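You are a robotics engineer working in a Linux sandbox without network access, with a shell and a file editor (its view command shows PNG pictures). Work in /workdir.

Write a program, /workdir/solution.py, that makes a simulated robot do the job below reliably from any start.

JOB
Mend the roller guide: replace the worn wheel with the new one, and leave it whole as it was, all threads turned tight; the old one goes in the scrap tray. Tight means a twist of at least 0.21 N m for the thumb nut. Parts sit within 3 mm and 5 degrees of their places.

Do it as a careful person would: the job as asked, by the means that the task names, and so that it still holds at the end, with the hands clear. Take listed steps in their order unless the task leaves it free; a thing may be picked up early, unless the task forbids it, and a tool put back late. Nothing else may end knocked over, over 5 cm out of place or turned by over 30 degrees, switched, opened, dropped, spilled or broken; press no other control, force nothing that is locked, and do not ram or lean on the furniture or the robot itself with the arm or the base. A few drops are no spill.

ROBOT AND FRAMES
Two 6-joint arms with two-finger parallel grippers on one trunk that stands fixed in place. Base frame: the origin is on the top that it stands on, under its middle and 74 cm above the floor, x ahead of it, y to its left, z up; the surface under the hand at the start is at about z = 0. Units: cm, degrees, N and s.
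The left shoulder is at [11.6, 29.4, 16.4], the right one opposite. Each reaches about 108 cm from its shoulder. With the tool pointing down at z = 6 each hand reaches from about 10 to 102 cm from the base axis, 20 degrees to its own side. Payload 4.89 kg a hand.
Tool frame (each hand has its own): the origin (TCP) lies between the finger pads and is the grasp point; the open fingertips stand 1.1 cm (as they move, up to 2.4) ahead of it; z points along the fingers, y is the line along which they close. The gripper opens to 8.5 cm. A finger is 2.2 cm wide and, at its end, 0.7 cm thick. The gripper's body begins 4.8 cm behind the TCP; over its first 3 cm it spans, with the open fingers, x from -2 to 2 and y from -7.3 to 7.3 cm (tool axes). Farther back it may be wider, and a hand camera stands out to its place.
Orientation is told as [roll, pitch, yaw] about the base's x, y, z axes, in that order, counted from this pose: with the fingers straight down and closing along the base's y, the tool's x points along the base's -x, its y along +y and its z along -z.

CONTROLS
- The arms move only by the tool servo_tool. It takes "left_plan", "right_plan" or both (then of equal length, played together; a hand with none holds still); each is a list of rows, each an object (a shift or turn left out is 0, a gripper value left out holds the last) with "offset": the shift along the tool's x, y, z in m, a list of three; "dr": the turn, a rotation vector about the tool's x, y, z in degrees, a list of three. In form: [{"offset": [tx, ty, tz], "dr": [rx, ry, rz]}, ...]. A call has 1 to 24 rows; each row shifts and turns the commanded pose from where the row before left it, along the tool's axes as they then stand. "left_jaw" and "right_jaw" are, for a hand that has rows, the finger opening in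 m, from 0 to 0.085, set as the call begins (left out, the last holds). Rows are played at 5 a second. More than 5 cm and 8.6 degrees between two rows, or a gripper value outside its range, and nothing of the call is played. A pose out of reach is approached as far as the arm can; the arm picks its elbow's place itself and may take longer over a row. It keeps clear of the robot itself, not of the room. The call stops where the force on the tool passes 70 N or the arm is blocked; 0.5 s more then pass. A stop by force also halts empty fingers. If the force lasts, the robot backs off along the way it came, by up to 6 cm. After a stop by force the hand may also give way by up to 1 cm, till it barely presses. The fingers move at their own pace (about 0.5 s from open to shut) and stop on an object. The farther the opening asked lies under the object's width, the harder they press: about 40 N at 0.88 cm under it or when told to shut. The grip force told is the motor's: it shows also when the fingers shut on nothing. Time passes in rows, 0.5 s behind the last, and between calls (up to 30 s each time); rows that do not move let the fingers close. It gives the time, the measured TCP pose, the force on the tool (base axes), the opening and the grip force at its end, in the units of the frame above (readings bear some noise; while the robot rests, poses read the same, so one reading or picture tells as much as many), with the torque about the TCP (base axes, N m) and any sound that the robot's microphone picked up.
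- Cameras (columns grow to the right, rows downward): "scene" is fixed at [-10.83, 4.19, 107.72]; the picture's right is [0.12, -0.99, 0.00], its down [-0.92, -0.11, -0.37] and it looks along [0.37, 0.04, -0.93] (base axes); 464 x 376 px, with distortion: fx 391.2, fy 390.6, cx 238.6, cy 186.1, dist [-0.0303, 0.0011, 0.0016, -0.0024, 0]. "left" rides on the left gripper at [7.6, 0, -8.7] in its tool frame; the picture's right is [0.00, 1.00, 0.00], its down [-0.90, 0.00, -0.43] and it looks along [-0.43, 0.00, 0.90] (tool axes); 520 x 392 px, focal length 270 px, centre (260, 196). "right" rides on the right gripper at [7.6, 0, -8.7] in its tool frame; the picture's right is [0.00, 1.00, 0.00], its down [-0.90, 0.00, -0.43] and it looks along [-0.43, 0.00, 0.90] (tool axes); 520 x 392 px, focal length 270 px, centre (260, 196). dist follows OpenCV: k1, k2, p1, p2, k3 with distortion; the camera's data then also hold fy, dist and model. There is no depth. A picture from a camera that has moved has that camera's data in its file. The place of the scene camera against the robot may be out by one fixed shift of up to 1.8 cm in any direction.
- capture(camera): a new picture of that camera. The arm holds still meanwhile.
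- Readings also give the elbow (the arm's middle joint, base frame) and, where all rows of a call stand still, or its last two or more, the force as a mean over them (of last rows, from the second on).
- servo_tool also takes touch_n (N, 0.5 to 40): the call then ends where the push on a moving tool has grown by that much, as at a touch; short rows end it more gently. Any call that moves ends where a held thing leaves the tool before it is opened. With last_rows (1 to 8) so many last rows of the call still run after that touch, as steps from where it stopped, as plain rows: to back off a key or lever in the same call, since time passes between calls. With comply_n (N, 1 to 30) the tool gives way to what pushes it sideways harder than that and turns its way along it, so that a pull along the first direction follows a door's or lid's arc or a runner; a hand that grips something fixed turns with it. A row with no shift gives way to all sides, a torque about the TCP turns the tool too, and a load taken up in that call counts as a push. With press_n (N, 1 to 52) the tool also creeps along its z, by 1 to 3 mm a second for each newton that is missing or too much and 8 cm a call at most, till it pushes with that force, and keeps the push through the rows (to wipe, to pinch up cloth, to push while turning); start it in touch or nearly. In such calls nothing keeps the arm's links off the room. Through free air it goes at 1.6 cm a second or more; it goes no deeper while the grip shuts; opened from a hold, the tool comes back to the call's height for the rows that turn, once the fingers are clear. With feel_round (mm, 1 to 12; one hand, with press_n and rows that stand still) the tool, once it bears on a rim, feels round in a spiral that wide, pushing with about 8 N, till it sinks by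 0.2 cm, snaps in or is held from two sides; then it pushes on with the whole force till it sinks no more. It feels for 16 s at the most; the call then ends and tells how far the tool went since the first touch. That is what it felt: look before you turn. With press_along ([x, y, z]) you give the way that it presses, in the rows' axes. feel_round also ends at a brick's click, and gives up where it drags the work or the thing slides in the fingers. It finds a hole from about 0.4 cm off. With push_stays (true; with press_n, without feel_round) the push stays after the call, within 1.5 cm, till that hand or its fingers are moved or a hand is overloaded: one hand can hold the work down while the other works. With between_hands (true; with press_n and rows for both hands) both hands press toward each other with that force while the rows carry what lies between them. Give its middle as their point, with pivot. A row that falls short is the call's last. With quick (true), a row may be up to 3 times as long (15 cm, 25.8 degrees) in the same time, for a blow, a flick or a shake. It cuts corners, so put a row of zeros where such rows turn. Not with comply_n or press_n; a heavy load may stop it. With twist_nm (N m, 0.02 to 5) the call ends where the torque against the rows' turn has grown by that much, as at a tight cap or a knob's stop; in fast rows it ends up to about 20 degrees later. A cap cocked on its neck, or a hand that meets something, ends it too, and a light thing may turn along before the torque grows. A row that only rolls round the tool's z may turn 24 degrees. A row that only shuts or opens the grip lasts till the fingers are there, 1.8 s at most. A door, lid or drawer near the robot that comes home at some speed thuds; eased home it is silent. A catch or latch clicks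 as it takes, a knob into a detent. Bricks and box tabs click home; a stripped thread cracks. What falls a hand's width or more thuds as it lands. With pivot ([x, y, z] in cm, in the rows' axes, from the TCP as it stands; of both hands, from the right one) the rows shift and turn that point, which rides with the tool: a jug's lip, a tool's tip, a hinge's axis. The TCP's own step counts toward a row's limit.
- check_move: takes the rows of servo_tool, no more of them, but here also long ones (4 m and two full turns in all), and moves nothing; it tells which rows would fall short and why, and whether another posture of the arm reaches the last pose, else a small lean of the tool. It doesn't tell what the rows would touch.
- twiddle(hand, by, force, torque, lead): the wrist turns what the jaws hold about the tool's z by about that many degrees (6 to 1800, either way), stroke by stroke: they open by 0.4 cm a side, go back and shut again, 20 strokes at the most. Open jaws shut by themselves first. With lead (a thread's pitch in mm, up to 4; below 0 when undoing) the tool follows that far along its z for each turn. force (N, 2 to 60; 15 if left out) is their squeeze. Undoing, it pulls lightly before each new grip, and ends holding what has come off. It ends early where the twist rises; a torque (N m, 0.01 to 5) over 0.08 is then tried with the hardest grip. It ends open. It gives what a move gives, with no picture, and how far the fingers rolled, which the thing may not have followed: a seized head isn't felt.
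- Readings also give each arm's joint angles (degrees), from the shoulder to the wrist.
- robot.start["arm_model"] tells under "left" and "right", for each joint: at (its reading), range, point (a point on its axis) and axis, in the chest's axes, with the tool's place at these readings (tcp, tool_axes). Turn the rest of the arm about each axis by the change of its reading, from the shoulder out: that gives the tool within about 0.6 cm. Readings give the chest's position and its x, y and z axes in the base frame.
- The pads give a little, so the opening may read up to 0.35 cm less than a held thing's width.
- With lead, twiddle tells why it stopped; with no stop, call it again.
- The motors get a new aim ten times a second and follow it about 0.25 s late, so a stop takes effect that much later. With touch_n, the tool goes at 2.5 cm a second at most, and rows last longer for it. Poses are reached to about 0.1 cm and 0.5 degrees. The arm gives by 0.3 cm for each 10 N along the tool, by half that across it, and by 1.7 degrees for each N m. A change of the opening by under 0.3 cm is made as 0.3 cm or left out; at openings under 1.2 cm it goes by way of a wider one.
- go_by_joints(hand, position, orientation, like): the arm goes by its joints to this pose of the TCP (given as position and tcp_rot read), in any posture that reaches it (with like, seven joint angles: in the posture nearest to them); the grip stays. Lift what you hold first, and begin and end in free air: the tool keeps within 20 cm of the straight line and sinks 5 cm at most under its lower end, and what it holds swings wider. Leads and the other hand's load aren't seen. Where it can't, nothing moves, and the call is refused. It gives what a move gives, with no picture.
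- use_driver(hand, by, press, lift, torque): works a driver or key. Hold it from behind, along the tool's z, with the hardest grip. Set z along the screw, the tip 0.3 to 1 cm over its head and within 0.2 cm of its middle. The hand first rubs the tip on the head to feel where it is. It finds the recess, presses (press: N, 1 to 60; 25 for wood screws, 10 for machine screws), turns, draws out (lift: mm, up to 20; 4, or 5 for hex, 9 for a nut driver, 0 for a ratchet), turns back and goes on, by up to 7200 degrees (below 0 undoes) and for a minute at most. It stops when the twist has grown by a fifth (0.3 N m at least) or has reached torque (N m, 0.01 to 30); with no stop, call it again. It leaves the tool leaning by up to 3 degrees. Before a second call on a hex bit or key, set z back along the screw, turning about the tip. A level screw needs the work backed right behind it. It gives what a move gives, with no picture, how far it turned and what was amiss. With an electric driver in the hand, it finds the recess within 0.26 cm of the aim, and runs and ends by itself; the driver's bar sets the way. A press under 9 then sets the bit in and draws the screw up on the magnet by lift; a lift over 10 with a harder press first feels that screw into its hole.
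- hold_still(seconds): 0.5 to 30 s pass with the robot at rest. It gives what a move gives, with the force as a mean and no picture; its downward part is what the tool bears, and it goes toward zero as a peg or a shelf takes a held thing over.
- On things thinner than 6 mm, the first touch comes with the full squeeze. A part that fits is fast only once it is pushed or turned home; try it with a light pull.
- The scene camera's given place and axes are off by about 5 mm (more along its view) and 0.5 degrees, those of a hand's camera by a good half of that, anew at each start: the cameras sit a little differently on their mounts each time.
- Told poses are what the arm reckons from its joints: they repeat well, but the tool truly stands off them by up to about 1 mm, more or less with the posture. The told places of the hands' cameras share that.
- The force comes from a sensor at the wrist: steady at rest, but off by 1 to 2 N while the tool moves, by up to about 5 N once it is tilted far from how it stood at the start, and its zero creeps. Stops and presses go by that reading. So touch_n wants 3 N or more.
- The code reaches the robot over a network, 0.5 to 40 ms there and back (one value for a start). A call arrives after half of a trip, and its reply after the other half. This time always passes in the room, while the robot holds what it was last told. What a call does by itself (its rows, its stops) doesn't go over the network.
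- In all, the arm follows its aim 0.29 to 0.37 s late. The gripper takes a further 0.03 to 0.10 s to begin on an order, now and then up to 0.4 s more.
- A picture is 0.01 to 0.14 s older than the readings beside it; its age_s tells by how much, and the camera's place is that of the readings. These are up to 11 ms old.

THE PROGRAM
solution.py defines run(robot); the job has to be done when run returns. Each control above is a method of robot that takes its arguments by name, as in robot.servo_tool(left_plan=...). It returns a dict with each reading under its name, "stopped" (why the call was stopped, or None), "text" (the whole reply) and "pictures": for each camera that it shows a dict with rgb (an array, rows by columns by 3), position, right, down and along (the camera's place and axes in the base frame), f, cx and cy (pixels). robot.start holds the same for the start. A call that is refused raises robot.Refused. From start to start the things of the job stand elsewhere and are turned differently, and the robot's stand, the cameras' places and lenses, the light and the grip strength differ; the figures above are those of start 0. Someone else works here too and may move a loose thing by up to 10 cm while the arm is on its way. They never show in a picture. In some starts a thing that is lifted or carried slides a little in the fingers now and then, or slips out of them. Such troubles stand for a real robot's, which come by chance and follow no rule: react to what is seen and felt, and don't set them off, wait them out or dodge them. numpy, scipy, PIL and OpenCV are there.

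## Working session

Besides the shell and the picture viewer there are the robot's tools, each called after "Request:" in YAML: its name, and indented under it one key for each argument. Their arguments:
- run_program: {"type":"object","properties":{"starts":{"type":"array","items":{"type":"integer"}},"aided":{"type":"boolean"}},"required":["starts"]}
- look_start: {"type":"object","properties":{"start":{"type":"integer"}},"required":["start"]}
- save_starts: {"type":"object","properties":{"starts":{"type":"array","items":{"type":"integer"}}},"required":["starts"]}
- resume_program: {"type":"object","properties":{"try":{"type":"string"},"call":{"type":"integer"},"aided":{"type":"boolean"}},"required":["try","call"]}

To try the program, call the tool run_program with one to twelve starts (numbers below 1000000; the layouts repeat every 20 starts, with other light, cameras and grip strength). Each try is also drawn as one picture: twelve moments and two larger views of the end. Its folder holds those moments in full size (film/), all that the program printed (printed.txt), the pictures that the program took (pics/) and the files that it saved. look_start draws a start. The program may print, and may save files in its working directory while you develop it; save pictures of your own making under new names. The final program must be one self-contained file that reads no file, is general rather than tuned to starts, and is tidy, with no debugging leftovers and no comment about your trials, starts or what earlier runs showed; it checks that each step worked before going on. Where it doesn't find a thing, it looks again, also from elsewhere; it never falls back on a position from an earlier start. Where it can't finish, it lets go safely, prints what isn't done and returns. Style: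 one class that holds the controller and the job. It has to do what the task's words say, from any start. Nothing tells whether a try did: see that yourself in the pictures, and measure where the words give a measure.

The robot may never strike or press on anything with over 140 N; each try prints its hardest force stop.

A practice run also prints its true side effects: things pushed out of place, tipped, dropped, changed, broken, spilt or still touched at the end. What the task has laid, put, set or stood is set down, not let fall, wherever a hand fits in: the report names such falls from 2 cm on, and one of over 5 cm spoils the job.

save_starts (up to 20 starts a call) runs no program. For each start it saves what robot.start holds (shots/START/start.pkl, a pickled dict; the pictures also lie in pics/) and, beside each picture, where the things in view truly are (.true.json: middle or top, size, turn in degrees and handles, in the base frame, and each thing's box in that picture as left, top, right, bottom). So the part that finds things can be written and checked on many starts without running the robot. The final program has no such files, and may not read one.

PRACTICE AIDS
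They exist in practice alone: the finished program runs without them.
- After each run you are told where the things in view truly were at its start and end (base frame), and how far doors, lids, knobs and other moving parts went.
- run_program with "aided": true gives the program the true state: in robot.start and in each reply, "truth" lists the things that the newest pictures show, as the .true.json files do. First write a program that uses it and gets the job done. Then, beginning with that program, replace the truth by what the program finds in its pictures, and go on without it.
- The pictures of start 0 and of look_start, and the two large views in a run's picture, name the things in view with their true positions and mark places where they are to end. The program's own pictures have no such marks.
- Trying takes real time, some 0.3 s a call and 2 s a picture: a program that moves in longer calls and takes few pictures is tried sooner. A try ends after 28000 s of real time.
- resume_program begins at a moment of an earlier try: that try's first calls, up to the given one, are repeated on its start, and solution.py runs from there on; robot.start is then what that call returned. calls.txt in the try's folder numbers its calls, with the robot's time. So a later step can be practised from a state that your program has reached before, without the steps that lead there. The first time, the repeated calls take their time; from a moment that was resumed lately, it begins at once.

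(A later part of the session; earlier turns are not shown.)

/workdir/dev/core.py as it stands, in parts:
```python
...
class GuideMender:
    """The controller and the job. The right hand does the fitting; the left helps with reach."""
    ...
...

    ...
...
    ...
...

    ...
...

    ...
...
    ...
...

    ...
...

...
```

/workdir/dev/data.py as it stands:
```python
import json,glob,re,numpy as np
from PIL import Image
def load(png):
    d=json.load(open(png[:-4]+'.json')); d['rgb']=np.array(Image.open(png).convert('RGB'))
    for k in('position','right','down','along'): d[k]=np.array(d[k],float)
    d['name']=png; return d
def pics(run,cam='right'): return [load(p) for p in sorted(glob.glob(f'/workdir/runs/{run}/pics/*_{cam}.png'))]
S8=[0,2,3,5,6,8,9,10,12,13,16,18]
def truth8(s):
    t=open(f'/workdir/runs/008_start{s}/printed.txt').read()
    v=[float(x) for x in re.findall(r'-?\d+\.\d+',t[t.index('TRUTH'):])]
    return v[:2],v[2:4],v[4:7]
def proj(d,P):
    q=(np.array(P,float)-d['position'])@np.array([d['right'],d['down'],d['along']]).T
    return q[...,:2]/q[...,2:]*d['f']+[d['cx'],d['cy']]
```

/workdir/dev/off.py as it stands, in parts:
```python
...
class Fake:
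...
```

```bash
    def set_down(self, floor):
        part = self.held
        self.shift([(floor + part.hold + 2.5 - self.tool()[0][2]) * UP], 2.5)
        touched = self.lower(floor + part.hold - 0.4, touch=4, gently=[floor + part.hold])
        if not touched or self.tool()[0][2] > floor + part.hold + 1.5:
            raise self.Mishap('it did not come down as expected')
        point, part.axes = self.held_pose()
        part.point, part.lost = np.array([*point[:2], floor]), False
        part.axes = self.turned(self.yaw_of(part.axes))
        self.release()
        self.rise(9.0)

    # ------------------------------------------------------------------ fitting

    def entry(self, part):
        """The height at which a part's underside meets its pin or stud."""
        return STUD_TOP if part.kind in ('nut', 'bar') else PIN_TOP

    def present(self, yaw):
        """Bring the held part upright just over its pin, allowing for any slide in the fingers."""
        part = self.held
        aim = self.on_guide(part.seat[0], self.entry(part))
        self.go([*aim[:2], HOVER], yaw)
        self.review_grasp(self.look())
        offset, lie = part.grasp
        axes = self.turned(self.nearest(yaw, 180, self.yaw_of(self.held_pose()[1]))) @ lie.T
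        self.settle(aim + 0.7 * UP - axes @ offset, axes)

    def slide_on(self):
        part = self.held
        seat = self.on_guide(*part.seat)
        yaw = self.yaw_of(self.guide.axes)
        if part.kind == 'bar':
            yaw = self.nearest(yaw + self.yaw() - self.yaw_of(self.held_pose()[1]), 360, self.heading(seat))
        self.present(yaw)
        zero = self.force()
        home = self.tool()[0][2] - self.held_pose()[0][2] + seat[2]
        marks = [home, home + self.entry(part) - seat[2]] + [home + PIN_TOP - BAR_SEAT] * (part.kind == 'bar')
        for attempt in range(4):
            if not self.lower(home - 0.5, touch=6, gently=marks):
                raise self.Mishap('it found no seat')
            if self.tool()[0][2] < home + 0.3:
                break
            if not self.ease(zero):
                self.play([STILL] * 3, press_n=6, feel_round=4)
                self.ease(zero)
        if self.tool()[0][2] > home + 0.6:
            raise self.Mishap('it does not go on')
        part.mounted = True
        self.release()
        self.rise()

    def unscrew(self, nut):
        seat = self.on_guide(*nut.seat)
        yaw = self.heading(seat) - STROKE / 2
        self.go([*seat[:2], HOVER - 1.0], yaw, nut.opening)
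        self.close_in(nut, seat, yaw, 3.0)
        for stroke in range(14):
            if stroke:
                self.regrip(nut, STROKE, -0.25)
            slow = 0.0 if stroke else 30.0
            self.play(self.roll(-slow, 5.0, PITCH) + self.roll(slow - STROKE, 23.8, PITCH))
            if not self.holds_fast():
                nut.mounted = False
                return self.rise()
        raise RuntimeError(f'the {nut.name} does not come off')

    def screw_on(self):
        nut = self.held
        self.present(self.heading(self.on_guide(*nut.seat)) + STROKE / 2)
        self.start_thread(nut)
        stud = self.on_guide(nut.seat[0], self.held_pose()[0][2] - 0.25 + nut.hold)
        self.release()
        self.settle(stud, self.turned(self.yaw()) @ DOWN)
        turned = STROKE
        for _ in range(14):
            self.regrip(nut, self.yaw() - self.heading(stud) - STROKE / 2)
            start = self.yaw()
            seated = self.play(self.roll(STROKE, 23.8 if turned < 1500 else 14.0, PITCH), twist_nm=0.15)
            turned += start - self.yaw()
            if seated and self.tighten(nut):
                self.release()
                return self.rise()
        raise self.Mishap('it does not come tight')

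    def start_thread(self, nut):
        """Set the nut on its stud and turn it about its own axis until the thread holds it."""
        zero = self.force()
        contact = self.tool()[0][2] - 0.7
        if not self.lower(contact - 0.7, touch=4, gently=[contact]):
            raise self.Mishap('it did not meet its stud')
        self.ease(zero)
        offset, lie = nut.grasp
        count = int(np.ceil(STROKE / 8.0))
        turn = -STROKE / count * lie[:, 2]
        row = self.row(offset - self.rotation(turn) @ offset, turn)
        self.play([row] * count, press_n=4)
        if not self.holds_fast():
            raise self.Mishap('the thread did not take')
        nut.mounted = True

    def tighten(self, nut):
        """Turn on in small steps with a hard grip until the twist stays over the mark."""
        self.regrip(nut, self.yaw() - self.heading(self.tool()[0]) - 60.0, squeeze=1.0)
        for _ in range(40):
            self.play(self.roll(2.5, 2.5, PITCH) + [STILL])
            if self.twist(1) > TIGHT - 0.06 and self.twist(6) > TIGHT:
                return True
        return False

    def regrip(self, nut, by, rise=0.0, squeeze=0.7):
        """Let go of a nut on its stud, roll the wrist by that much and take hold again."""
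        self.held = None
        self.set_jaw(nut.opening - 0.3)
        self.play([self.row(-rise * UP)] + self.roll(by, 23.8))
        self.grip(nut, squeeze)

    def holds_fast(self):
        """Pull lightly on the held nut, and stay so: does its thread hold it back?"""
        self.play([STILL] * 2)
        before = self.force()[2]
        self.play([self.row(-0.25 * UP)] + [STILL] * 3)
        return self.force()[2] < before - 2.5

    def ease(self, zero):
        """Give way to a sideways load on the hand; tells whether there was one."""
        self.play([STILL] * 2)
        load = (self.force() - zero) * [1.0, 1.0, 0.0]
        if np.linalg.norm(load) < 2.0:
            return False
        self.shift([np.clip(0.015 * load, -0.25, 0.25)], 0.2)
        return True

    # ------------------------------------------------------------------ room to work

    def map_tall_things(self):
        """Whatever hides the table and is none of the known things counts as tall."""
        cells = self.map_cells()
        blocked = ~self.bare & (self.outside(self.guide, cells, (4.5, 1.5)) > 0)
        for thing in (self.tray, self.new):
            blocked &= self.outside(thing, cells) > 2.5
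        blocked = cv2.morphologyEx(blocked.astype(np.uint8), cv2.MORPH_OPEN, np.ones((5, 5), np.uint8))
        for middle, radius in ((np.zeros(2), 7.0), (self.arm('left')[0], 10.0), (self.arm('right')[0], 10.0)):
            blocked |= np.linalg.norm(cells[..., :2] - middle, axis=2) < radius
        self.tall = MAP_CELL * (cv2.distanceTransform(1 - blocked, cv2.DIST_L2, 5)
                                - cv2.distanceTransform(blocked, cv2.DIST_L2, 5))

    def map_cells(self):
        flat = MAP_CORNER + MAP_CELL * np.moveaxis(np.indices(MAP_SHAPE), 0, -1)
        return np.dstack([flat, np.zeros(MAP_SHAPE)])

    def on_map(self, layer, points):
        index = np.clip(np.rint((points[..., :2] - MAP_CORNER) / MAP_CELL), 0, np.array(MAP_SHAPE) - 1)
        return layer[index[..., 0].astype(int), index[..., 1].astype(int)]

    def outside(self, thing, points, wider=(0.0, 0.0), at=None):
        """How far points lie outside a thing's footprint (negative: inside)."""
        point, axes = at or (thing.point, thing.axes)
        local = (points[..., :2] - point[:2]) @ axes[:2, :2]
        if thing.size[0] == thing.size[1]:
            return np.linalg.norm(local, axis=-1) - thing.size[0] / 2
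        over = np.abs(local) - thing.size[:2] / 2 - wider
        return np.linalg.norm(np.maximum(over, 0), axis=-1) + np.minimum(over.max(axis=-1), 0)

    def body(self, part, opening):
        """Points on the gripper, its camera and a part in it, about the TCP at zero yaw."""
        half = opening / 2
        finger = ((half + 0.8, -2.4), (half + 1.6, 0.0), (min(half + 3.2, 7.3), 2.4), (7.3, 4.8), (3.5, 4.8))
        points = [(x, side * y, z) for x in (-1.4, 1.4) for side in (-1, 1) for y, z in finger]
        points += [(x, y, 7.0) for x in (-10.0, -7.0, -4.0, 4.0) for y in (-2.0, 2.0)]
        if part:
            points += list(self.footprint(part) - (part.hold + 0.5) * UP)
        return np.array(points)

    def footprint(self, part, wider=0.0):
        length, width = part.size[:2] / 2 + wider
        if part.kind != 'bar':
            return np.vstack([self.circle(length, 0.0, 12)[0], np.zeros(3)])
        return np.array([(x, y, 0.0) for x in np.linspace(-length, length, 15) for y in (-width, width)])

    def placed(self, shape, points, yaws):
        """A shape's points for each of the poses."""
        return np.asarray(points)[:, None] + shape @ self.turned(yaws).transpose(0, 2, 1)

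    def gaps(self, points, part=None, spots=False):
        """The room that each set of points leaves to the known things, and to the tall ones."""
        near = np.full(points.shape[:-1], 20.0)
        for thing in self.things:
            if thing is part or thing is self.held:
                continue
            places = [(thing.point, thing.axes)] if not (thing.mounted or thing.point is None) else []
            if spots and thing.spot:
                places.append((thing.spot[0], self.turned(thing.spot[1])))
            for place in places:
                aside = self.outside(thing, points, at=place)
                aside = np.abs(aside + 0.15) - 0.15 if thing is self.tray and not spots else aside
                near = np.minimum(near, np.maximum(aside, points[..., 2] - place[0][2] - thing.size[2]))
        tall = points[..., 2] - TALL
        if self.tall is not None:
            tall = np.maximum(tall, self.on_map(self.tall, points))
        return near.min(axis=-1), tall.min(axis=-1)

    def grasp_yaw(self, part, hand, point):
        """The best yaw for that hand to hold a part at that point, or None; takes the hand into use."""
        if not self.in_reach(hand, point):
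            return None
        self.use(hand)
        middle, lie = self.heading(point), self.yaw_of(part.axes)
        yaws = self.nearest(lie + np.arange(0, 360, 180 if part.kind == 'bar' else 15), 360, middle)
        yaws = np.clip(yaws, middle - 170, middle + 170)
        aim = point + part.hold * UP
        near, tall = self.gaps(self.placed(self.body(None, part.opening), [aim] * len(yaws), yaws), part)
        merit = (2 * np.minimum(near, 1.5) + np.minimum(tall, 3.0) - np.abs(yaws - middle) / 400
                 + 0.6 * np.isclose(self.nearest(yaws, 360, lie), lie))
        return next((yaw for yaw in yaws[np.argsort(-merit)][:12] if self.can_reach(aim, yaw)), None)

    def choose_spot(self, part):
        """Reserve a bare place near the guide, in reach of both hands, with room for the fingers."""
        cells = self.map_cells()[::3, ::3].reshape(-1, 3)
        cells = cells[self.on_map(self.bare, cells) & self.in_reach('left', cells, 2.0)
                      & self.in_reach('right', cells, 2.0)]
        across = self.yaw_of(self.guide.axes)
        best = (-np.inf, None)
        for yaw in across + np.arange(-90, 91, 15 if part.kind == 'bar' else 45):
            yaws = np.full(len(cells), yaw)
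            foot = self.placed(self.footprint(part, 0.8), cells, yaws)
            hand = self.placed(self.body(None, part.opening), cells + part.hold * UP, yaws)
            room = np.minimum.reduce([self.gaps(foot, part, True)[0] - 1.2, self.gaps(foot, part, True)[1],
                                      *self.gaps(hand, part, True)])
            way = np.linalg.norm((cells - self.on_guide(*part.seat))[:, :2], axis=1)
            merit = np.minimum(room, 2.5) - way / 25 - abs(yaw - across) / 300
            merit[~self.on_map(self.bare, foot).all(axis=1) | (room < 0.3)] = -np.inf
            if merit.max() > best[0]:
                best = (merit.max(), (cells[merit.argmax()], yaw))
        if best[1] is None:
            raise RuntimeError(f'there is no free place for the {part.name}')
        part.spot = best[1]

    def spot_is_free(self, view, part):
        """Is the part's spot bare, as far as the fingers and the part itself let the camera see?"""
        point, yaw = part.spot
        ring = self.footprint(part, 1.0) if part.kind == 'bar' else np.vstack(
            [self.footprint(part, wider) for wider in (-0.5, 0.7)])
        pixels = self.project(view, point + ring @ self.turned(yaw).T)[None]
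        colours = ('orange', 'blue', 'red') if part.kind == 'bar' else ('not table',)
        return sum(self.sample(self.colour(view, name), pixels).mean() for name in colours) < 0.12

    def note_taken(self, part):
        point, yaw = part.spot
        self.bare &= self.outside(part, self.map_cells(), at=(point, self.turned(yaw))) > 1.0
        part.spot = None

    # ------------------------------------------------------------------ finding things

    def survey(self):
        """Look over the table until the guide, the tray and the new wheel have been seen."""
        views, wanted = [], [self.guide, self.tray, self.new]
        for view in self.lookouts():
            views.append(view)
            wanted = [thing for thing in wanted if not self.sight(view, thing)]
            if not wanted and len(views) > 1:
                return views
        raise RuntimeError(f'the {wanted[0].name} is nowhere to be seen')

    def lookouts(self):
        for x, y, yaw in LOOKOUTS:
            point = np.array([x, y if self.hand == 'right' else -y, 40.0])
            yaw = self.nearest(yaw if self.hand == 'right' else -yaw, 360, self.heading(point))
            self.go(point, yaw, 8.5)
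            yield self.look()

    def find(self, thing, must=False):
        """Look for a thing from over its last place, then from all over the table."""
        if not thing.lost:
            return True
        point = np.array([*thing.point[:2], 29.0])
        views = []
        if self.in_reach(self.hand, point):
            views = (self.look() for yaw in self.nearest(self.yaw() + np.array([0, 180]), 360, self.heading(point))
                     if self.go(point, yaw, 8.5) is None)
        if any(self.sight(view, thing) for source in (views, self.lookouts()) for view in source):
            return True
        if must:
            raise RuntimeError(f'the {thing.name} is nowhere to be seen')
        return False

    def calibrate(self, views):
        """Fit the camera's seat on the hand to views of the whole guide; gives a slanting view."""
        across = self.yaw_of(self.guide.axes)
        for along, aside, z, turn in ((0.0, 0.0, 21.0, 90), (STUDS[1], 0.0, 17.5, 0),
                                      (0.0, 5.0, 21.0, -90), (STUDS[0], 0.0, 17.5, -180)):
            point = self.on_guide(along, z, aside)
            self.go(point, self.within_roll(across + turn, point), 8.5)
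            views.append(self.look())
        found = self.match(views, self.guide, [1, 1, 0, 0, 0, 2], mount=[0.4] * 3 + [0.5] * 3, reach=10)
        if found.score < 0.25:
            raise RuntimeError('the guide does not look as it should')
        self.guide.point, self.guide.axes, self.mount[self.hand] = found.point, found.axes, found.mount
        return views[-2]

    def locate_guide(self, aside=0.0):
        """Measure the guide afresh from its side, searching for it if it has been moved."""
        for _ in range(3):
            self.find(self.guide, must=True)
            turn = 90 if self.yaw() > self.yaw_of(self.guide.axes) and not aside else -90
            point = self.on_guide(0.0, 21.0, aside)
            self.go(point, self.within_roll(self.yaw_of(self.guide.axes) + turn, point))
            view, before = self.look(), self.guide.point
            self.guide.lost = not self.sight(view, self.guide)
            if not self.guide.lost and np.linalg.norm(self.guide.point - before) < 1.0:
                return view
        raise RuntimeError('the guide cannot be measured')

    def tread_shades(self, view):
        """How orange each wheel's tread is against the others, by pin and level."""
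        shades = np.zeros((3, 2))
        for i, along in enumerate(PINS):
            for j, z in enumerate((LOWER_SEAT, UPPER_SEAT)):
                rim, normals = self.circle(2.6, 1.1, 36)
                rim = rim + self.on_guide(along, z)
                facing = normals @ (self.guide.axes[:, 1] * np.sign((view.eye - rim[0]) @ self.guide.axes[:, 1]))
                rgb = self.sample(view.rgb, self.project(view, rim[facing > 0.85])[None])[0]
                shades[i, j] = np.median(rgb[:, 0] - rgb[:, 2])
        return shades / np.median(shades, axis=0)

    def worn_seat(self, view):
        shades = self.tread_shades(view)
        if (shades < 0.6).sum() != 1:
            raise RuntimeError('no single worn wheel is to be seen')
        pin, level = np.unravel_index(shades.argmin(), shades.shape)
        return PINS[pin], (LOWER_SEAT, UPPER_SEAT)[level]

    def sits_right(self, part, view):
        """Is the part on the guide, level and at its height? The spacer is judged by touch alone."""
        if part.kind == 'spacer':
            return True
        part.point, part.axes = self.on_guide(*part.seat), self.guide.axes
        found = self.match([view], part, [0.15, 0.15, 0.5, 0, 2 * (part.kind == 'bar'), 0.5 * (part.kind == 'bar')])
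        self.last_check = found
        return (found.score > 0.25 and np.linalg.norm(found.point - part.point) < 0.3
                and found.axes[2, 2] > np.cos(np.radians(1.2)))

    def sight(self, view, thing):
        """Look for a thing standing on the table; notes its pose if it is in this picture."""
        seeds = self.blobs(view, thing)
        if thing.point is not None:
            seeds = sorted(seeds, key=lambda seed: np.linalg.norm(seed[0] - thing.point))
            if thing.kind in ('guide', 'bar'):
                seeds.insert(0, (thing.point * [1, 1, 0], self.yaw_of(thing.axes)))
        others = [other.point for other in self.things if other.kind == thing.kind and other is not thing
                  and not (other.mounted or other.lost or other is self.held)]
        for point, yaw in seeds:
            known = 90.0 if thing.axes is None else self.yaw_of(thing.axes)
            long = thing.size[0] > thing.size[1]
            axes = self.turned(self.nearest(yaw, 180, known) if long else known)
            found = self.match([view], thing, [2, 2, 0, 0, 0, 5 * long], at=(point, axes), around='table', reach=12)
            if found.score > thing.enough and all(np.linalg.norm(found.point - p) > 2.0 for p in others):
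                thing.point, thing.axes, thing.lost = found.point, found.axes, False
                return True
        return False

    def blobs(self, view, thing):
        """Places and yaws of the patches that have a thing's colour and about its size."""
        mask = (self.colour(view, thing.colour) > 0.5).astype(np.uint8)
        mask = cv2.morphologyEx(mask, cv2.MORPH_CLOSE, np.ones((5, 5), np.uint8))
        seeds = []
        for contour in cv2.findContours(mask, cv2.RETR_LIST, cv2.CHAIN_APPROX_NONE)[0]:
            rays = np.c_[(contour[:, 0] - view.centre) / view.focal, np.ones(len(contour))] @ view.axes
            if len(contour) < 16 or rays[:, 2].max() > -0.2:
                continue
            points = view.eye + rays * ((0.6 * thing.size[2] - view.eye[2]) / rays[:, 2:])
            middle, sides, yaw = cv2.minAreaRect(points[:, :2].astype(np.float32))
            size = np.sort(sides)[::-1]
            if np.all(size > 0.7 * thing.size[:2]) and np.all(size < thing.size[:2] + 1.0 + thing.size[2]):
                seeds.append((np.array([*middle, 0.0]), yaw + 90 * (sides[1] > sides[0])))
        return seeds

    def review_grasp(self, view):
        """See whether the held part has slid in the fingers, and if so, how it lies now."""
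        part = self.held
        point, axes = self.held_pose()
        found = self.match([view], part, [0.2, 0.03, 0.6, 0, 3, 0], at=(point, axes), reach=12)
        self.last_check = found
        if found.score > 0.2 and np.linalg.norm(found.point - point) > 0.15:
            tcp, tool = self.tool()
            part.grasp = (tool.T @ (found.point - tcp), tool.T @ found.axes)

    # ------------------------------------------------------------------ pictures

    def look(self):
        view = self.digest(self.robot.capture(camera=self.hand)['pictures'][self.hand])
        self.bare |= self.sample(view.colours['table'], self.project(view, self.map_cells())) > 0.7
        return view

    def digest(self, picture):
        """A picture with its camera, and soft masks of colours as judged against the green table."""
        rgb = np.asarray(picture['rgb'], np.float32)
        soft = cv2.GaussianBlur(rgb, (0, 0), 0.9) + 6
        red, blue = np.log(soft[..., 0] / soft[..., 1]), np.log(soft[..., 2] / soft[..., 1])
        green = (red + blue < -0.22) & (np.abs(red - blue) < 0.4) & (soft[..., 1] > 45)
        table = np.median(soft[green], axis=0) if green.sum() > 500 else np.float32([102, 120, 96])
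        red, blue = red - np.log(table[0] / table[1]), blue - np.log(table[2] / table[1])
        light = (soft / table * np.float32([0.85, 1.0, 0.8])).max(axis=2)

        def ramp(values, none, full):
            return np.clip((values - none) / (full - none), 0, 1)

        tint = np.abs(red - blue)
        warm = ramp(red - blue, 0.3, 0.5) * ramp(red, 0.25, 0.4)
        crimson = ramp(blue + 0.4 * red, 0.2, 0.32) * ramp(red, 0.5, 0.7)
        colours = {
            'table': ramp(red + blue, 0.24, 0.14) * ramp(tint, 0.19, 0.13)
            * ramp(light, 0.25, 0.35) * ramp(light, 1.9, 1.6),
            'pale': ramp(red + blue, 0.16, 0.28) * ramp(tint, 0.36, 0.24) * ramp(light, 0.3, 0.45),
            'blue': ramp(blue - red, 0.25, 0.42) * ramp(blue, 0.3, 0.42),
            'red': warm * crimson,
            'orange': warm * (1 - crimson) * ramp(light, 0.6, 0.8),
            'brown': ramp(red - blue, 0.2, 0.35) * (1 - crimson) * ramp(light, 1.0, 0.8),
        }
        colours['black'] = (1 - colours['table']) * ramp(tint, 0.4, 0.25) * ramp(light, 1.1, 0.85)
        colours['assembly'] = np.minimum(sum(colours[name] for name in ('pale', 'blue', 'orange', 'brown')), 1)
        view = SimpleNamespace(
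            rgb=cv2.GaussianBlur(rgb, (0, 0), 0.7), colours=colours, focal=picture['f'],
            centre=np.array([picture['cx'], picture['cy']]),
            told=(np.array(picture['position']), np.array([picture[k] for k in ('right', 'down', 'along')])))
        view.eye, view.axes = self.camera(view, self.mount[self.hand])
        return view

    def camera(self, view, mount):
        eye, axes = view.told
        return eye + mount[:3] @ axes, self.rotation(mount[3:]).T @ axes

    def project(self, view, points, mount=None):
        eye, axes = self.camera(view, self.mount[self.hand] if mount is None else mount)
        seen = (points - eye) @ axes.T
        return view.centre + view.focal * seen[..., :2] / np.maximum(seen[..., 2:], 0.01)

    @staticmethod
    def colour(view, name):
        return 1 - view.colours[name[4:]] if name.startswith('not ') else view.colours[name]

    @staticmethod
    def sample(image, pixels):
        pixels = np.clip(pixels, -10, 2000).astype(np.float32)
        return cv2.remap(image.astype(np.float32), pixels[..., 0], pixels[..., 1], cv2.INTER_LINEAR)

    def outlines(self, thing, eye, around):
        """A thing's edges seen from eye, in its own axes: points, normals, colours within and without."""
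        def solid(points, normals, depth):
            near = np.sum((eye - points) * normals, axis=1) > 0
            return points - depth * near[:, None] * UP, normals

        def knob(shift):
            points, normals = self.circle(1.51, 2.4)
            return (*solid(points + shift, normals, 1.3), 'blue', around or 'not blue')

        if thing.kind == 'guide':
            lines = [(*self.rectangle(30.96, 6.36, PLATE_TOP), 'pale', 'table')]
            if not self.mount[self.hand].any():
                around = None
                lines += [(*self.rectangle(30.15, 2.85, BAR_SEAT + 1.2), 'pale', 'not pale')]
                lines += [knob([along, 0.0, NUT_SEAT]) for along in STUDS]
            return lines
        if thing.kind == 'tray':
            return [(*solid(*self.rectangle(*thing.size), thing.size[2]), 'red', 'not red')]
        if thing.kind == 'nut':
            return [knob(0.0)]
        if thing.kind == 'bar':
            rim, normals = self.circle(0.55, 1.2, 12)
            holes = np.vstack([rim + [along, 0.0, 0.0] for along in PINS])
            return [(*self.rectangle(30.1, 2.85, 1.2), 'pale', around or 'not pale'),
                    (holes, -np.tile(normals, (3, 1)), 'pale', 'anything')]
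        colour = thing.colour
        lines = [(*solid(*self.circle(thing.size[0] / 2, thing.size[2]), thing.size[2]),
                  colour, around or 'not ' + colour)]
        if thing.kind == 'wheel':
            lines.append((*self.circle(1.45, thing.size[2]), 'not orange', 'orange'))
        return lines

    def edges(self, view, mount, points, across, inner, outer, reach):
        """Search across an outline for the step from one colour to the other, to a part of a pixel."""
        pixels = self.project(view, points, mount)
        along = self.project(view, points + 0.01 * across, mount) - pixels
        normals = along[:, ::-1] * [-1, 1] / (np.linalg.norm(along, axis=1, keepdims=True) + 1e-9)
        steps = np.arange(-reach - 3, reach + 3.1, 0.5)
        lines = pixels[:, None] + steps[:, None] * normals[:, None]
        slope = 2 * np.linalg.norm(np.gradient(self.sample(view.rgb, lines), axis=1), axis=2)
        suits = self.sample(self.colour(view, inner), lines)[:, :-12]
        if outer != 'anything':
            suits = suits * self.sample(self.colour(view, outer), lines)[:, 12:]
        each, best = np.arange(len(points)), np.argmax(suits * np.sqrt(slope[:, 6:-6]), axis=1)
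        peak = slope[each[:, None], best[:, None] + np.arange(3, 10)]
        peak = (peak - peak.min(axis=1, keepdims=True)) ** 2 + 1e-6
        distance = steps[best + 6] + peak @ np.arange(-1.5, 1.6, 0.5) / peak.sum(axis=1)
        shown = np.all((lines > 1) & (lines < np.array(view.rgb.shape[1::-1]) - 2), axis=(1, 2))
        good = shown & (suits[each, best] > 0.4) & (slope[each, best + 6] > 3)
        return (pixels + distance[:, None] * normals)[good], normals[good], points[good]

    def match(self, views, thing, loose, mount=(0.0,) * 6, at=None, around=None, reach=8):
        """Fit a thing's outlines to the edges in the views.

        loose and mount tell how far its pose (shift and turn in its own axes) and the camera's seat
        may be expected to differ. The score is the share of the outlines that lies on edges.
        """
        point, axes = at or (thing.point, thing.axes)
        spread = np.array([*loose, *mount], float)
        free = np.diag(spread)[spread > 0]
        guess = np.zeros(len(free))

        def posed(guess):
            change = guess @ free
            return point + axes @ change[:3], axes @ self.rotation(change[3:6]), self.mount[self.hand] + change[6:]

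        def misses(guess):
            origin, frame, seat = posed(guess)
            return np.concatenate([np.sum((self.project(view, origin + local @ frame.T, seat) - pixels) * normals, 1)
                                   for view, pixels, normals, local in pairs])

        for reach in (reach, reach / 2, 3, 2):
            origin, frame, seat = posed(guess)
            pairs, total = [], 0
            for view in views:
                for local, normals, inner, outer in self.outlines(thing, (view.eye - origin) @ frame, around):
                    pixels, across, points = self.edges(view, seat, origin + local @ frame.T,
                                                        np.cross(UP, normals) @ frame.T, inner, outer, reach)
                    pairs.append((view, pixels, across, (points - origin) @ frame))
                    total += len(local)
            miss = misses(guess)
            slopes = np.stack([misses(guess + 1e-3 * unit) - miss for unit in np.eye(len(free))], axis=1) / 1e-3
            step = np.zeros(len(free))
            for width in (reach, reach / 2, reach / 4, reach / 4, reach / 4):
                weighted = slopes.T / (1 + ((miss + slopes @ step) / width) ** 2)
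                step = -np.linalg.solve(weighted @ slopes + np.eye(len(free)), weighted @ miss + guess)
            guess = guess + step
        origin, frame, seat = posed(guess)
        return SimpleNamespace(point=origin, axes=frame, mount=seat, score=np.sum(np.abs(misses(guess)) < 1.0) / total)

    # ------------------------------------------------------------------ moving

    def play(self, rows, jaw=None, **options):
        """Play rows with the working hand; True if a touch or twist that was asked for ended them."""
        if jaw is not None:
            options[f'{self.hand}_jaw'] = jaw / 100
        for first in range(0, len(rows), 24):
            self.state = self.robot.servo_tool(**{f'{self.hand}_plan': rows[first:first + 24]}, **options)
            if self.held and self.width() < self.held.size[1] - 0.45:
                part, part.point = self.held, self.tool()[0] * [1, 1, 0]
                self.held, part.lost = None, not part.mounted
                raise self.Mishap('it slipped out of the fingers')
            if self.state['stopped']:
                if options.keys() & {'touch_n', 'twist_nm', 'feel_round'}:
                    return True
                raise self.Mishap(f'the arm stopped ({self.state["stopped"]})')
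        return False

    def set_jaw(self, opening):
        self.play([STILL], opening)

    def row(self, offset, turn=(0.0, 0.0, 0.0)):
        return {'offset': [float(v) / 100 for v in offset], 'dr': [float(v) for v in turn]}

    def rows_through(self, poses):
        rows = []
        for (point, axes), (next_point, next_axes) in zip([self.tool()] + poses, poses):
            rows.append(self.row(axes.T @ (next_point - point),
                                 Rotation.from_matrix(axes.T @ next_axes).as_rotvec(degrees=True)))
        return rows

    def roll(self, angle, step, pitch=0.0):
        """Rows that roll the tool, clockwise seen from above, following a thread of that pitch."""
        count = int(np.ceil(abs(angle) / step))
        return [self.row(UP * pitch * angle / count / 360, UP * angle / count) for _ in range(count)]

    def shift(self, legs, step, **options):
        """Shift the hand along straight legs, given in base axes, by rows of at most that length."""
        rows, axes = [], self.tool()[1]
        for leg, step in zip(legs, np.broadcast_to(step, len(legs))):
            count = int(np.ceil(np.linalg.norm(leg) / step))
            rows += [self.row(axes.T @ leg / count) for _ in range(count)]
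        return self.play(rows, **options)

    def lower(self, height, touch, gently=()):
        """Go down to that height until a touch, slowly near the heights where one is expected."""
        top = self.tool()[0][2]
        cuts = np.unique(np.clip([height, top] + [z + d for z in gently for d in (-0.5, 0.7)], height, top))[::-1]
        steps = [0.15 if any(-0.5 < (a + b) / 2 - z < 0.7 for z in gently) else 0.5 for a, b in zip(cuts, cuts[1:])]
        return self.shift([drop * UP for drop in np.diff(cuts)], steps, touch_n=touch)

    def rise(self, height=HOVER):
        if height > self.tool()[0][2] + 0.3:
            self.shift([(height - self.tool()[0][2]) * UP], 2.5)

    def settle(self, point, axes):
        """Go straight to a pose nearby and correct what the arm falls short of."""
        for _ in range(4):
            now, frame = self.tool()
            turn = Rotation.from_matrix(frame.T @ axes).as_rotvec(degrees=True)
            if np.linalg.norm(point - now) < 0.03 and np.linalg.norm(turn) < 0.25:
                return
            count = int(np.ceil(max(np.linalg.norm(point - now) / 2.0, np.linalg.norm(turn) / 8.0)))
            self.play(self.rows_through([(now + (point - now) * t, frame @ self.rotation(turn * t))
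                                         for t in np.arange(1, count + 1) / count]) + [STILL])
        if np.linalg.norm(point - self.tool()[0]) > 0.3:
            raise self.Mishap('the hand does not get to its place')

    def route(self, point, yaw, step, turn):
        """Points and yaws of a way there: up, round the arm's base as low as is safe, and down."""
        start, first = self.tool()[0], self.yaw()
        base = self.arm(self.hand)[0]

        def polar(point, height, yaw):
            x, y = point[:2] - base
            return np.array([np.hypot(x, y), np.arctan2(y, x), max(point[2], height), yaw])

        def leg(a, b, step, turn):
            length = np.linalg.norm((b - a)[:3] * [1.0, max(a[0], b[0]), 1.0])
            count = int(np.ceil(max(length / step, abs(b[3] - a[3]) / turn, 1e-6)))
            radius, angle, z, yaws = (a + (b - a) * np.arange(1, count + 1)[:, None] / count).T
            return np.c_[base + radius[:, None] * np.c_[np.cos(angle), np.sin(angle)], z], yaws

        shape = self.body(self.held, self.width())
        for height in (0.0, 12.0, HOVER, 24.0, TALL + 6.0):
            corners = [polar(start, 0.0, first), polar(start, height, first),
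                       polar(point, height, yaw), polar(point, 0.0, yaw)]
            near, tall = self.gaps(self.placed(shape, *leg(corners[1], corners[2], 1.5, 5.0)))
            ends = self.gaps(self.placed(shape, [start, point], [first, yaw]))[1]
            if near.min() > 1.0 and tall.min() > min(1.5, ends.min() - 0.6):
                break
        return [leg(a, b, step, turn) for a, b in zip(corners, corners[1:]) if np.abs(b - a).max() > 1e-3]

    def go(self, point, yaw, opening=None):
        """Travel to a point with the fingers down. The yaw counts on through whole turns."""
        point = np.array(point, float)
        if opening is not None and abs(opening - self.width()) < 0.3:
            opening = None
        for points, yaws in self.route(point, yaw, 4.4, 7.8):
            self.play(self.rows_through(list(zip(points, self.turned(yaws) @ DOWN))), opening)
            opening = None
        self.play([STILL], opening)
        if np.linalg.norm(self.tool()[0] - point) > 1.5:
            raise self.Mishap('the hand does not get to its place')

    def can_reach(self, point, yaw):
        legs = self.route(point + 7.0 * UP, yaw, 25.0, 60.0) + [([point], [yaw])]
        poses = [(p, self.turned(a) @ DOWN) for points, yaws in legs for p, a in zip(points, yaws)]
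        return 'every row is in reach' in self.robot.check_move(**{f'{self.hand}_plan': self.rows_through(poses)})['text']

    def use(self, hand):
        """Make that hand the working one; the other swings back out of its way."""
        if hand != self.hand:
            side = 1.0 if self.hand == 'left' else -1.0
            self.go([*(self.arm(self.hand)[0] + [-15.5, 37.0 * side]), 62.0], 100.0 * side)
            self.hand = hand

    # ------------------------------------------------------------------ readings and geometry

    def tool(self):
        angles = self.state[f'{self.hand}_tcp_rot']
        return (np.array(self.state[f'{self.hand}_position'], float),
                Rotation.from_euler('xyz', angles, degrees=True).as_matrix() @ DOWN)

    def yaw(self):
        joints = self.state[f'{self.hand}_joint angles']
        rolled = (joints[0] - joints[6]) * (1 if self.hand == 'right' else -1)
        return self.nearest(self.yaw_of(self.tool()[1] @ DOWN), 360, rolled)

    def width(self):
        return self.state[f'{self.hand}_gripper_width']

    def force(self):
        if f'{self.hand}_mean force' not in self.state:
            self.play([STILL] * 2)
        return np.array(self.state[f'{self.hand}_mean force'], float)

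    def twist(self, readings):
        """The torque against tightening, as a mean of so many readings."""
        values = [self.state[f'{self.hand}_wrist_torque'][2]]
        for _ in range(readings - 1):
            self.state = self.robot.hold_still(seconds=0.5)
            values.append(self.state[f'{self.hand}_wrist_torque'][2])
        return np.mean(values)

    def held_pose(self):
        (tcp, axes), (offset, lie) = self.tool(), self.held.grasp
        return tcp + axes @ offset, axes @ lie

    def arm(self, hand):
        """Where an arm stands, and how far its tool lies to the left of the arm's plane."""
        model = self.robot.start['arm_model'][hand]
        base = np.array(model['point'][0])
        return base[:2] + self.robot.start['chest position'][:2], (model['tcp'] - base) @ model['axis'][1]

    def in_reach(self, hand, points, margin=0.0):
        radius = np.linalg.norm(points[..., :2] - self.arm(hand)[0], axis=-1)
        return (radius > REACH[0] + margin) & (radius < REACH[1] - margin)

    def heading(self, point):
        """The yaw at which the wrist is in the middle of its roll, with the hand at that point."""
        base, aside = self.arm(self.hand)
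        x, y = point[:2] - base
        return np.degrees(np.arctan2(y, x) - np.arcsin(np.clip(aside / np.hypot(x, y), -1, 1)))

    def within_roll(self, yaw, point):
        middle = self.heading(point)
        return np.clip(self.nearest(yaw, 360, middle), middle - 170, middle + 170)

    def on_guide(self, along, height, aside=0.0):
        return self.guide.point + self.guide.axes @ [along, aside, height]

    @staticmethod
    def thing(kind, name, seat=None):
        """seat: its place along the guide and the height of its underside there."""
        size, colour, hold, opening = KINDS[kind]
        return SimpleNamespace(kind=kind, name=name, size=np.array(size), colour=colour, hold=hold, opening=opening,
                               enough=0.3 if kind == 'guide' else 0.45, seat=seat, mounted=seat is not None,
                               lost=seat is None, point=None, axes=None, spot=None, grasp=None)

    @staticmethod
    def circle(radius, height, count=48):
        angles = np.arange(count) * 2 * np.pi / count
        normals = np.c_[np.cos(angles), np.sin(angles), np.zeros(count)]
        return radius * normals + height * UP, normals

    @staticmethod
    def rectangle(length, width, height):
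        points, normals = [], []
        for normal, out, span in (((1, 0, 0), length, width), ((0, 1, 0), width, length),
                                  ((-1, 0, 0), length, width), ((0, -1, 0), width, length)):
            steps = np.linspace(0.4 - span / 2, span / 2 - 0.4, int(8 + 1.5 * span))[:, None]
            points.append(np.multiply(normal, out / 2) + steps * np.cross(UP, normal) + height * UP)
            normals.append(np.tile(normal, (len(steps), 1)))
        return np.vstack(points), np.vstack(normals)

    @staticmethod
    def rotation(vector):
        return Rotation.from_rotvec(vector, degrees=True).as_matrix()

    def turned(self, yaw):
        return self.rotation(np.multiply.outer(yaw, UP))

    @staticmethod
    def yaw_of(axes):
        return np.degrees(np.arctan2(axes[1, 0], axes[0, 0]))

    @staticmethod
    def nearest(angle, period, to):
        return angle + period * np.round((to - angle) / period)


def run(robot):
    GuideMender(robot).run()
E
cat > dev/off.py <<'E'
import sys,pickle,time; sys.path.insert(0,'/workdir/dev')
from data import *
from core import *
np.set_printoptions(precision=2,suppress=True,linewidth=200)
class Fake:
    Refused=KeyboardInterrupt
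    def __init__(s,n=0): s.start=pickle.load(open(f'/workdir/shots/{n}/start.pkl','rb')); s.next=None
    def capture(s,camera): return {'pictures':{camera:s.next}}
def see(m,d): m.robot.next=d; return m.look()
def calib(m,V):
    f=m.match(V,m.guide,[1,1,0,0,0,2],mount=[.4]*3+[.5]*3,reach=10); m.guide.point,m.guide.axes,m.mount['right']=f.point,f.axes,f.mount; return f
E
cat > dev/t3.py <<'E'
from off import *
maps=[]
for s in S8:
    m=GuideMender(Fake(s)); P=pics(f'008_start{s}')[1:]; g,w,t=truth8(s); t0=time.time()
    V=[see(m,d) for d in P[:2]]; out=[]
    for th,tr in ((m.guide,g),(m.tray,t),(m.new,w)):
        for v in V:
            th.point=None
            ok=m.sight(v,th); out.append((th.point[:2]-tr[:2]).round(1).tolist() if ok else None)
        if th.point is None: m.sight(V[0],th)
    V+=[see(m,P[i]) for i in (2,7,4,6)]
    f=calib(m,V)
    sh=m.tread_shades(V[-2])
    print(s,out,'cal %.2f'%f.score,f.point[:2]-g,'%.2f'%m.yaw_of(f.axes),sh.T.ravel())
    m.new.seat=(0,1.9); ab=[m.thing('wheel','u',(0,5.9)),m.thing('spacer','s',(0,4.1))]; m.things+=ab
    m.map_tall_things()
    for p in [m.bar]+ab+m.nuts: m.choose_spot(p)
    im=np.zeros(MAP_SHAPE+(3,),np.uint8); im[m.bare]=(60,140,60); im[m.tall<0,0]=200
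    C=m.map_cells()
    for th in (m.guide,m.tray,m.new): im[m.outside(th,C)<0]=(200,200,255)
    for p in [m.bar]+ab+m.nuts: im[m.outside(p,C,at=(p.spot[0],m.turned(p.spot[1])))<0]=(255,255,0)
    maps.append(cv2.resize(im[::-1,::-1],None,fx=1.5,fy=1.5,interpolation=cv2.INTER_NEAREST))
    print('   ',[int(p.spot[1]) for p in [m.bar]+ab+m.nuts],'t %.1f'%(time.time()-t0))
Image.fromarray(np.vstack([np.hstack(maps[i:i+4]) for i in (0,4,8)])).save('/workdir/dev/m.png')
E
cd dev; python t3.py
```

```text
0 [[-0.2, -0.2], [-0.1, 0.3], None, None, None, [-0.2, 0.5]] cal 0.53 [-0.06  0.01] 90.02 [1.   0.26 1.   1.   0.96 1.01]Traceback (most recent call last):
  File "/workdir/dev/t3.py", line 16, in <module>
    m.map_tall_things()
    ~~~~~~~~~~~~~~~~~^^
  File "/workdir/dev/core.py", line 409, in map_tall_things
    blocked &= self.outside(thing, cells) > 2.5
               ~~~~~~~~~~~~^^^^^^^^^^^^^^
  File "/workdir/dev/core.py", line 427, in outside
    local = (points[..., :2] - point[:2]) @ axes[:2, :2]
                               ~~~~~^^^^
TypeError: 'NoneType' object is not subscriptable
```

```bash
cd /workdir/dev; cat > t4.py <<'E'
from off import *
ims=[]
for s in S8:
    m=GuideMender(Fake(s)); P=pics(f'008_start{s}')[1:]; g,w,t=truth8(s)
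    V=[see(m,d) for d in P[:2]]; o=[]
    for v in V:
        for p,y in m.blobs(v,m.tray):
            f=m.match([v],m.tray,[2,2,0,0,0,5],at=(p,m.turned(y)),around='table',reach=12); o.append(((p[:2]-t[:2]).round(1).tolist(),(f.point[:2]-t[:2]).round(1).tolist(),round((m.yaw_of(f.axes)-t[2]+90)%180-90),round(float(f.score),2)))
        o.append('|')
        if s in(0,13,18): ims.append(np.hstack([v.rgb,255*np.dstack([v.colours['red'],v.colours['table']*.5,v.colours['orange']])]).astype(np.uint8))
    print(s,*o)
Image.fromarray(np.hstack([np.vstack(ims[::2]),np.vstack(ims[1::2])])).resize((1560,882)).save('m.png')
E
python t4.py
```

```text
0 ([1.2, -0.7], [-0.0, -0.6], 0, 0.44) | ([-0.2, 0.0], [-0.4, 0.4], -2, 0.22) |
2 ([-0.4, -0.0], [-0.1, 0.4], 0, 0.36) | ([0.2, -0.2], [-0.2, -0.0], 0, 0.45) |
3 ([-0.3, -0.3], [-0.2, -0.3], 0, 0.56) | ([-0.1, 0.3], [-0.1, 0.9], -1, 0.26) |
5 | ([-0.3, -0.0], [-0.3, 0.6], -1, 0.43) |
6 ([-0.3, -0.2], [-0.1, 0.3], 0, 0.47) | ([0.3, -0.1], [-0.1, 0.3], 0, 0.46) |
8 ([0.2, -0.4], [0.4, -0.4], 0, 0.51) | ([0.0, 0.1], [0.3, 0.2], 0, 0.47) |
9 ([0.5, -0.3], [0.6, -0.3], 1, 0.36) | ([0.1, 0.3], [-0.3, 0.8], 1, 0.46) |
10 ([0.5, -0.2], [0.5, -0.0], 3, 0.46) | ([0.0, 0.1], [0.3, 0.2], 0, 0.45) |
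12 ([-0.5, -1.0], [-0.3, -0.8], -1, 0.58) | ([0.5, -0.1], [0.3, -0.1], -1, 0.35) |
13 | ([-0.0, 0.2], [-0.0, 0.2], 0, 0.35) |
16 ([0.2, -0.2], [0.3, -0.3], -3, 0.35) | ([-1.3, 1.9], [-0.4, 0.1], -3, 0.27) |
18 ([1.3, 0.6], [-0.2, -0.3], -1, 0.42) | ([-0.2, 0.3], [-0.4, 0.3], -4, 0.22) |
```

View /workdir/dev/m.png

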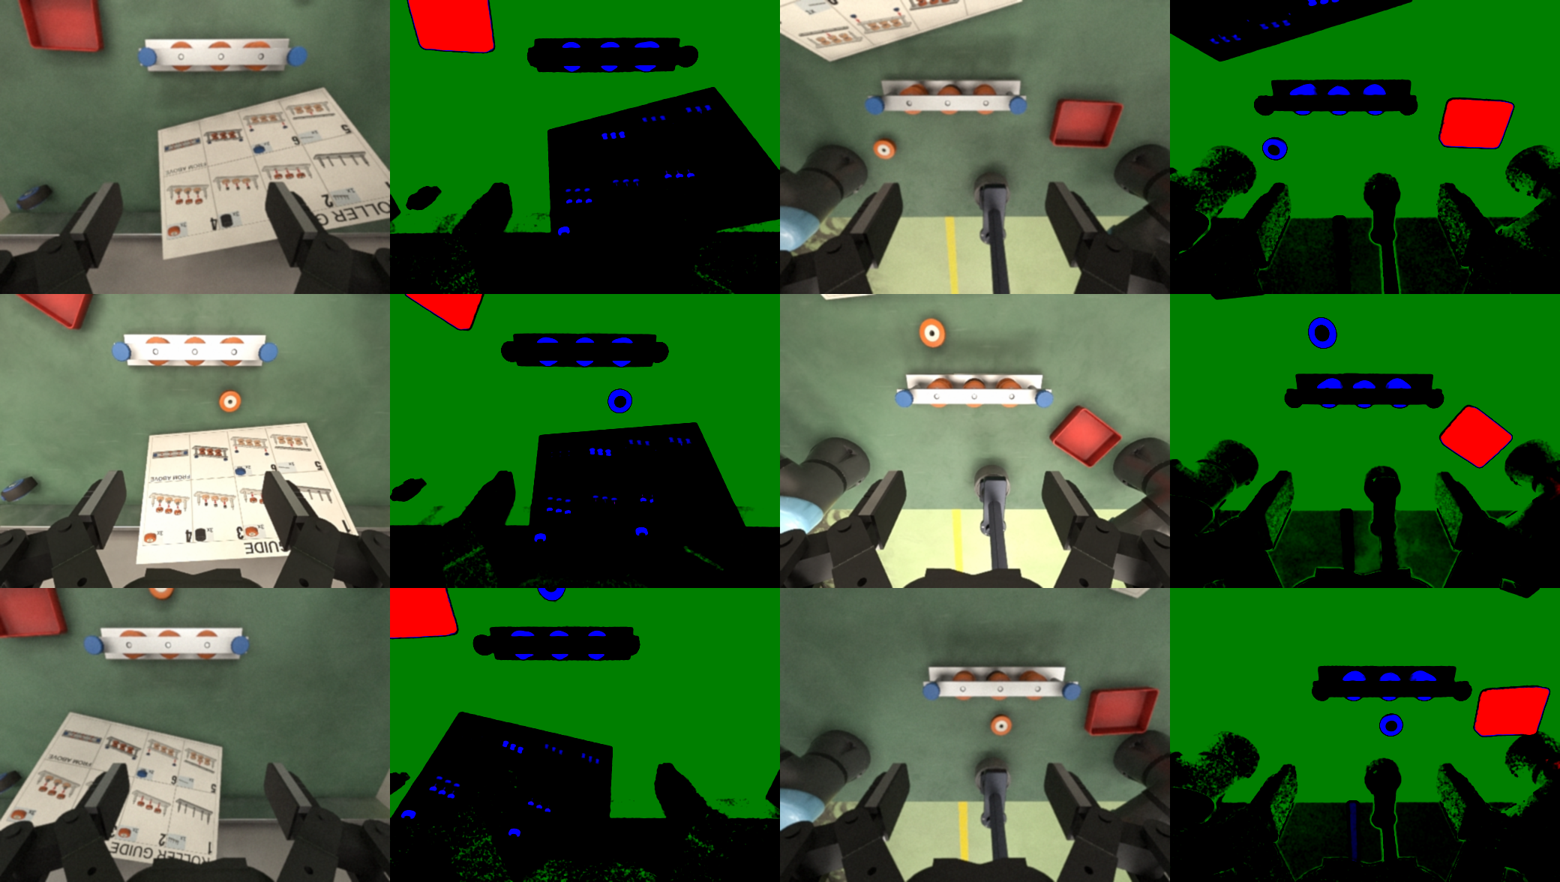

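```bash
cd /workdir/dev; python - <<'E'
s=open('core.py').read()
s=s.replace("enough=0.3 if kind == 'guide' else 0.45,","enough={'guide': 0.3, 'tray': 0.15}.get(kind, 0.45),")
s=s.replace("""        self.bare |= self.sample(view.colours['table'], self.project(view, self.map_cells())) > 0.7
""","""        table = cv2.morphologyEx(view.colours['table'], cv2.MORPH_OPEN, np.ones((7, 7), np.uint8))
        self.bare |= self.sample(table, self.project(view, self.map_cells())) > 0.7
""")
open('core.py','w').write(s)
E
python t3.py
```

```text
0 [[-0.2, -0.2], [-0.1, 0.3], [-0.0, -0.6], [-0.4, 0.4], None, [-0.2, 0.5]] cal 0.53 [-0.06  0.01] 90.02 [1.   0.26 1.   1.   0.96 1.01]
    [90, 90, 135, 90, 135] t 1.1
2 [[-0.4, -0.0], [0.1, -0.4], [-0.1, 0.4], [-0.2, -0.0], None, [0.3, -0.3]] cal 0.52 [-0.1  -0.09] 89.84 [1.   0.19 1.12 1.   0.95 1.09]
    [89, 89, 89, 89, 89] t 1.0
3 [[-0.2, -0.1], [0.2, 0.3], [-0.2, -0.3], [-0.1, 0.9], [-0.2, -0.2], [0.2, 0.3]] cal 0.54 [0.02 0.05] 89.94 [1.   0.34 1.04 0.98 1.   1.12]
    [89, 89, 89, 89, 89] t 1.2
5 [[0.1, -0.2], None, None, [-0.3, 0.6], None, [0.1, 0.2]] cal 0.54 [0.05 0.03] 89.88 [1.   0.26 1.18 0.98 1.   1.18]
    [0, 134, 0, 44, 179] t 0.9
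6 [[-0.4, -0.1], None, [-0.1, 0.3], [-0.1, 0.3], [-0.5, -0.1], [0.4, 0.0]] cal 0.52 [-0.04 -0.01] 90.15 [1.   0.27 1.02 1.   0.97 1.08]
    [90, 90, 90, 90, 0] t 1.1
8 [[0.0, -0.2], [-0.1, 0.5], [0.4, -0.4], [0.3, 0.2], [-0.0, -0.1], [-0.2, 0.5]] cal 0.54 [-0.03  0.12] 89.95 [1.   0.21 1.14 0.99 1.   1.12]
    [89, 44, 89, 89, 0] t 1.0
9 [[0.2, -0.3], [-0.3, 0.3], [0.6, -0.3], [-0.3, 0.8], [-0.1, -0.4], [-0.5, 0.1]] cal 0.54 [-0.06  0.01] 90.11 [1.04 0.31 1.   1.   0.95 1.1 ]
    [90, 90, 45, 0, 90] t 0.9
10 [[0.1, -0.1], [-0.2, 0.2], [0.5, -0.0], [0.3, 0.2], None, [-0.1, 0.2]] cal 0.53 [-0.01  0.08] 89.85 [1.   0.29 1.03 1.   0.97 1.04]
    [104, 89, 89, 89, 44] t 1.1
12 [[-0.6, -0.3], [0.5, 0.3], [-0.3, -0.8], [0.3, -0.1], [-0.4, -0.2], [0.7, 0.5]] cal 0.54 [0.   0.09] 89.95 [1.   0.28 1.06 0.97 1.01 1.  ]
    [104, 89, 89, 89, 89] t 1.1
13 [[0.2, -0.2], [0.1, 0.0], None, [-0.0, 0.2], [0.1, -0.2], [0.0, 0.0]] cal 0.53 [0.09 0.05] 89.86 [1.   0.28 1.06 1.01 0.9  1.  ]
    [89, 134, 89, 89, 89] t 1.2Traceback (most recent call last):
  File "/workdir/dev/t3.py", line 12, in <module>
    f=calib(m,V)
  File "/workdir/dev/off.py", line 11, in calib
    f=m.match(V,m.guide,[1,1,0,0,0,2],mount=[.4]*3+[.5]*3,reach=10); m.guide.point,m.guide.axes,m.mount['right']=f.point,f.axes,f.mount; return f
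  File "/workdir/dev/core.py", line 789, in match
    origin, frame, seat = posed(guess)
                          ~~~~~^^^^^^^
  File "/workdir/dev/core.py", line 781, in posed
    return point + axes @ change[:3], axes @ self.rotation(change[3:6]), self.mount[self.hand] + change[6:]
                   ~~~~~^~~~~~~~~~~~
ValueError: matmul: Input operand 0 does not have enough dimensions (has 0, gufunc core with signature (n?,k),(k,m?)->(n?,m?) requires 1)
```

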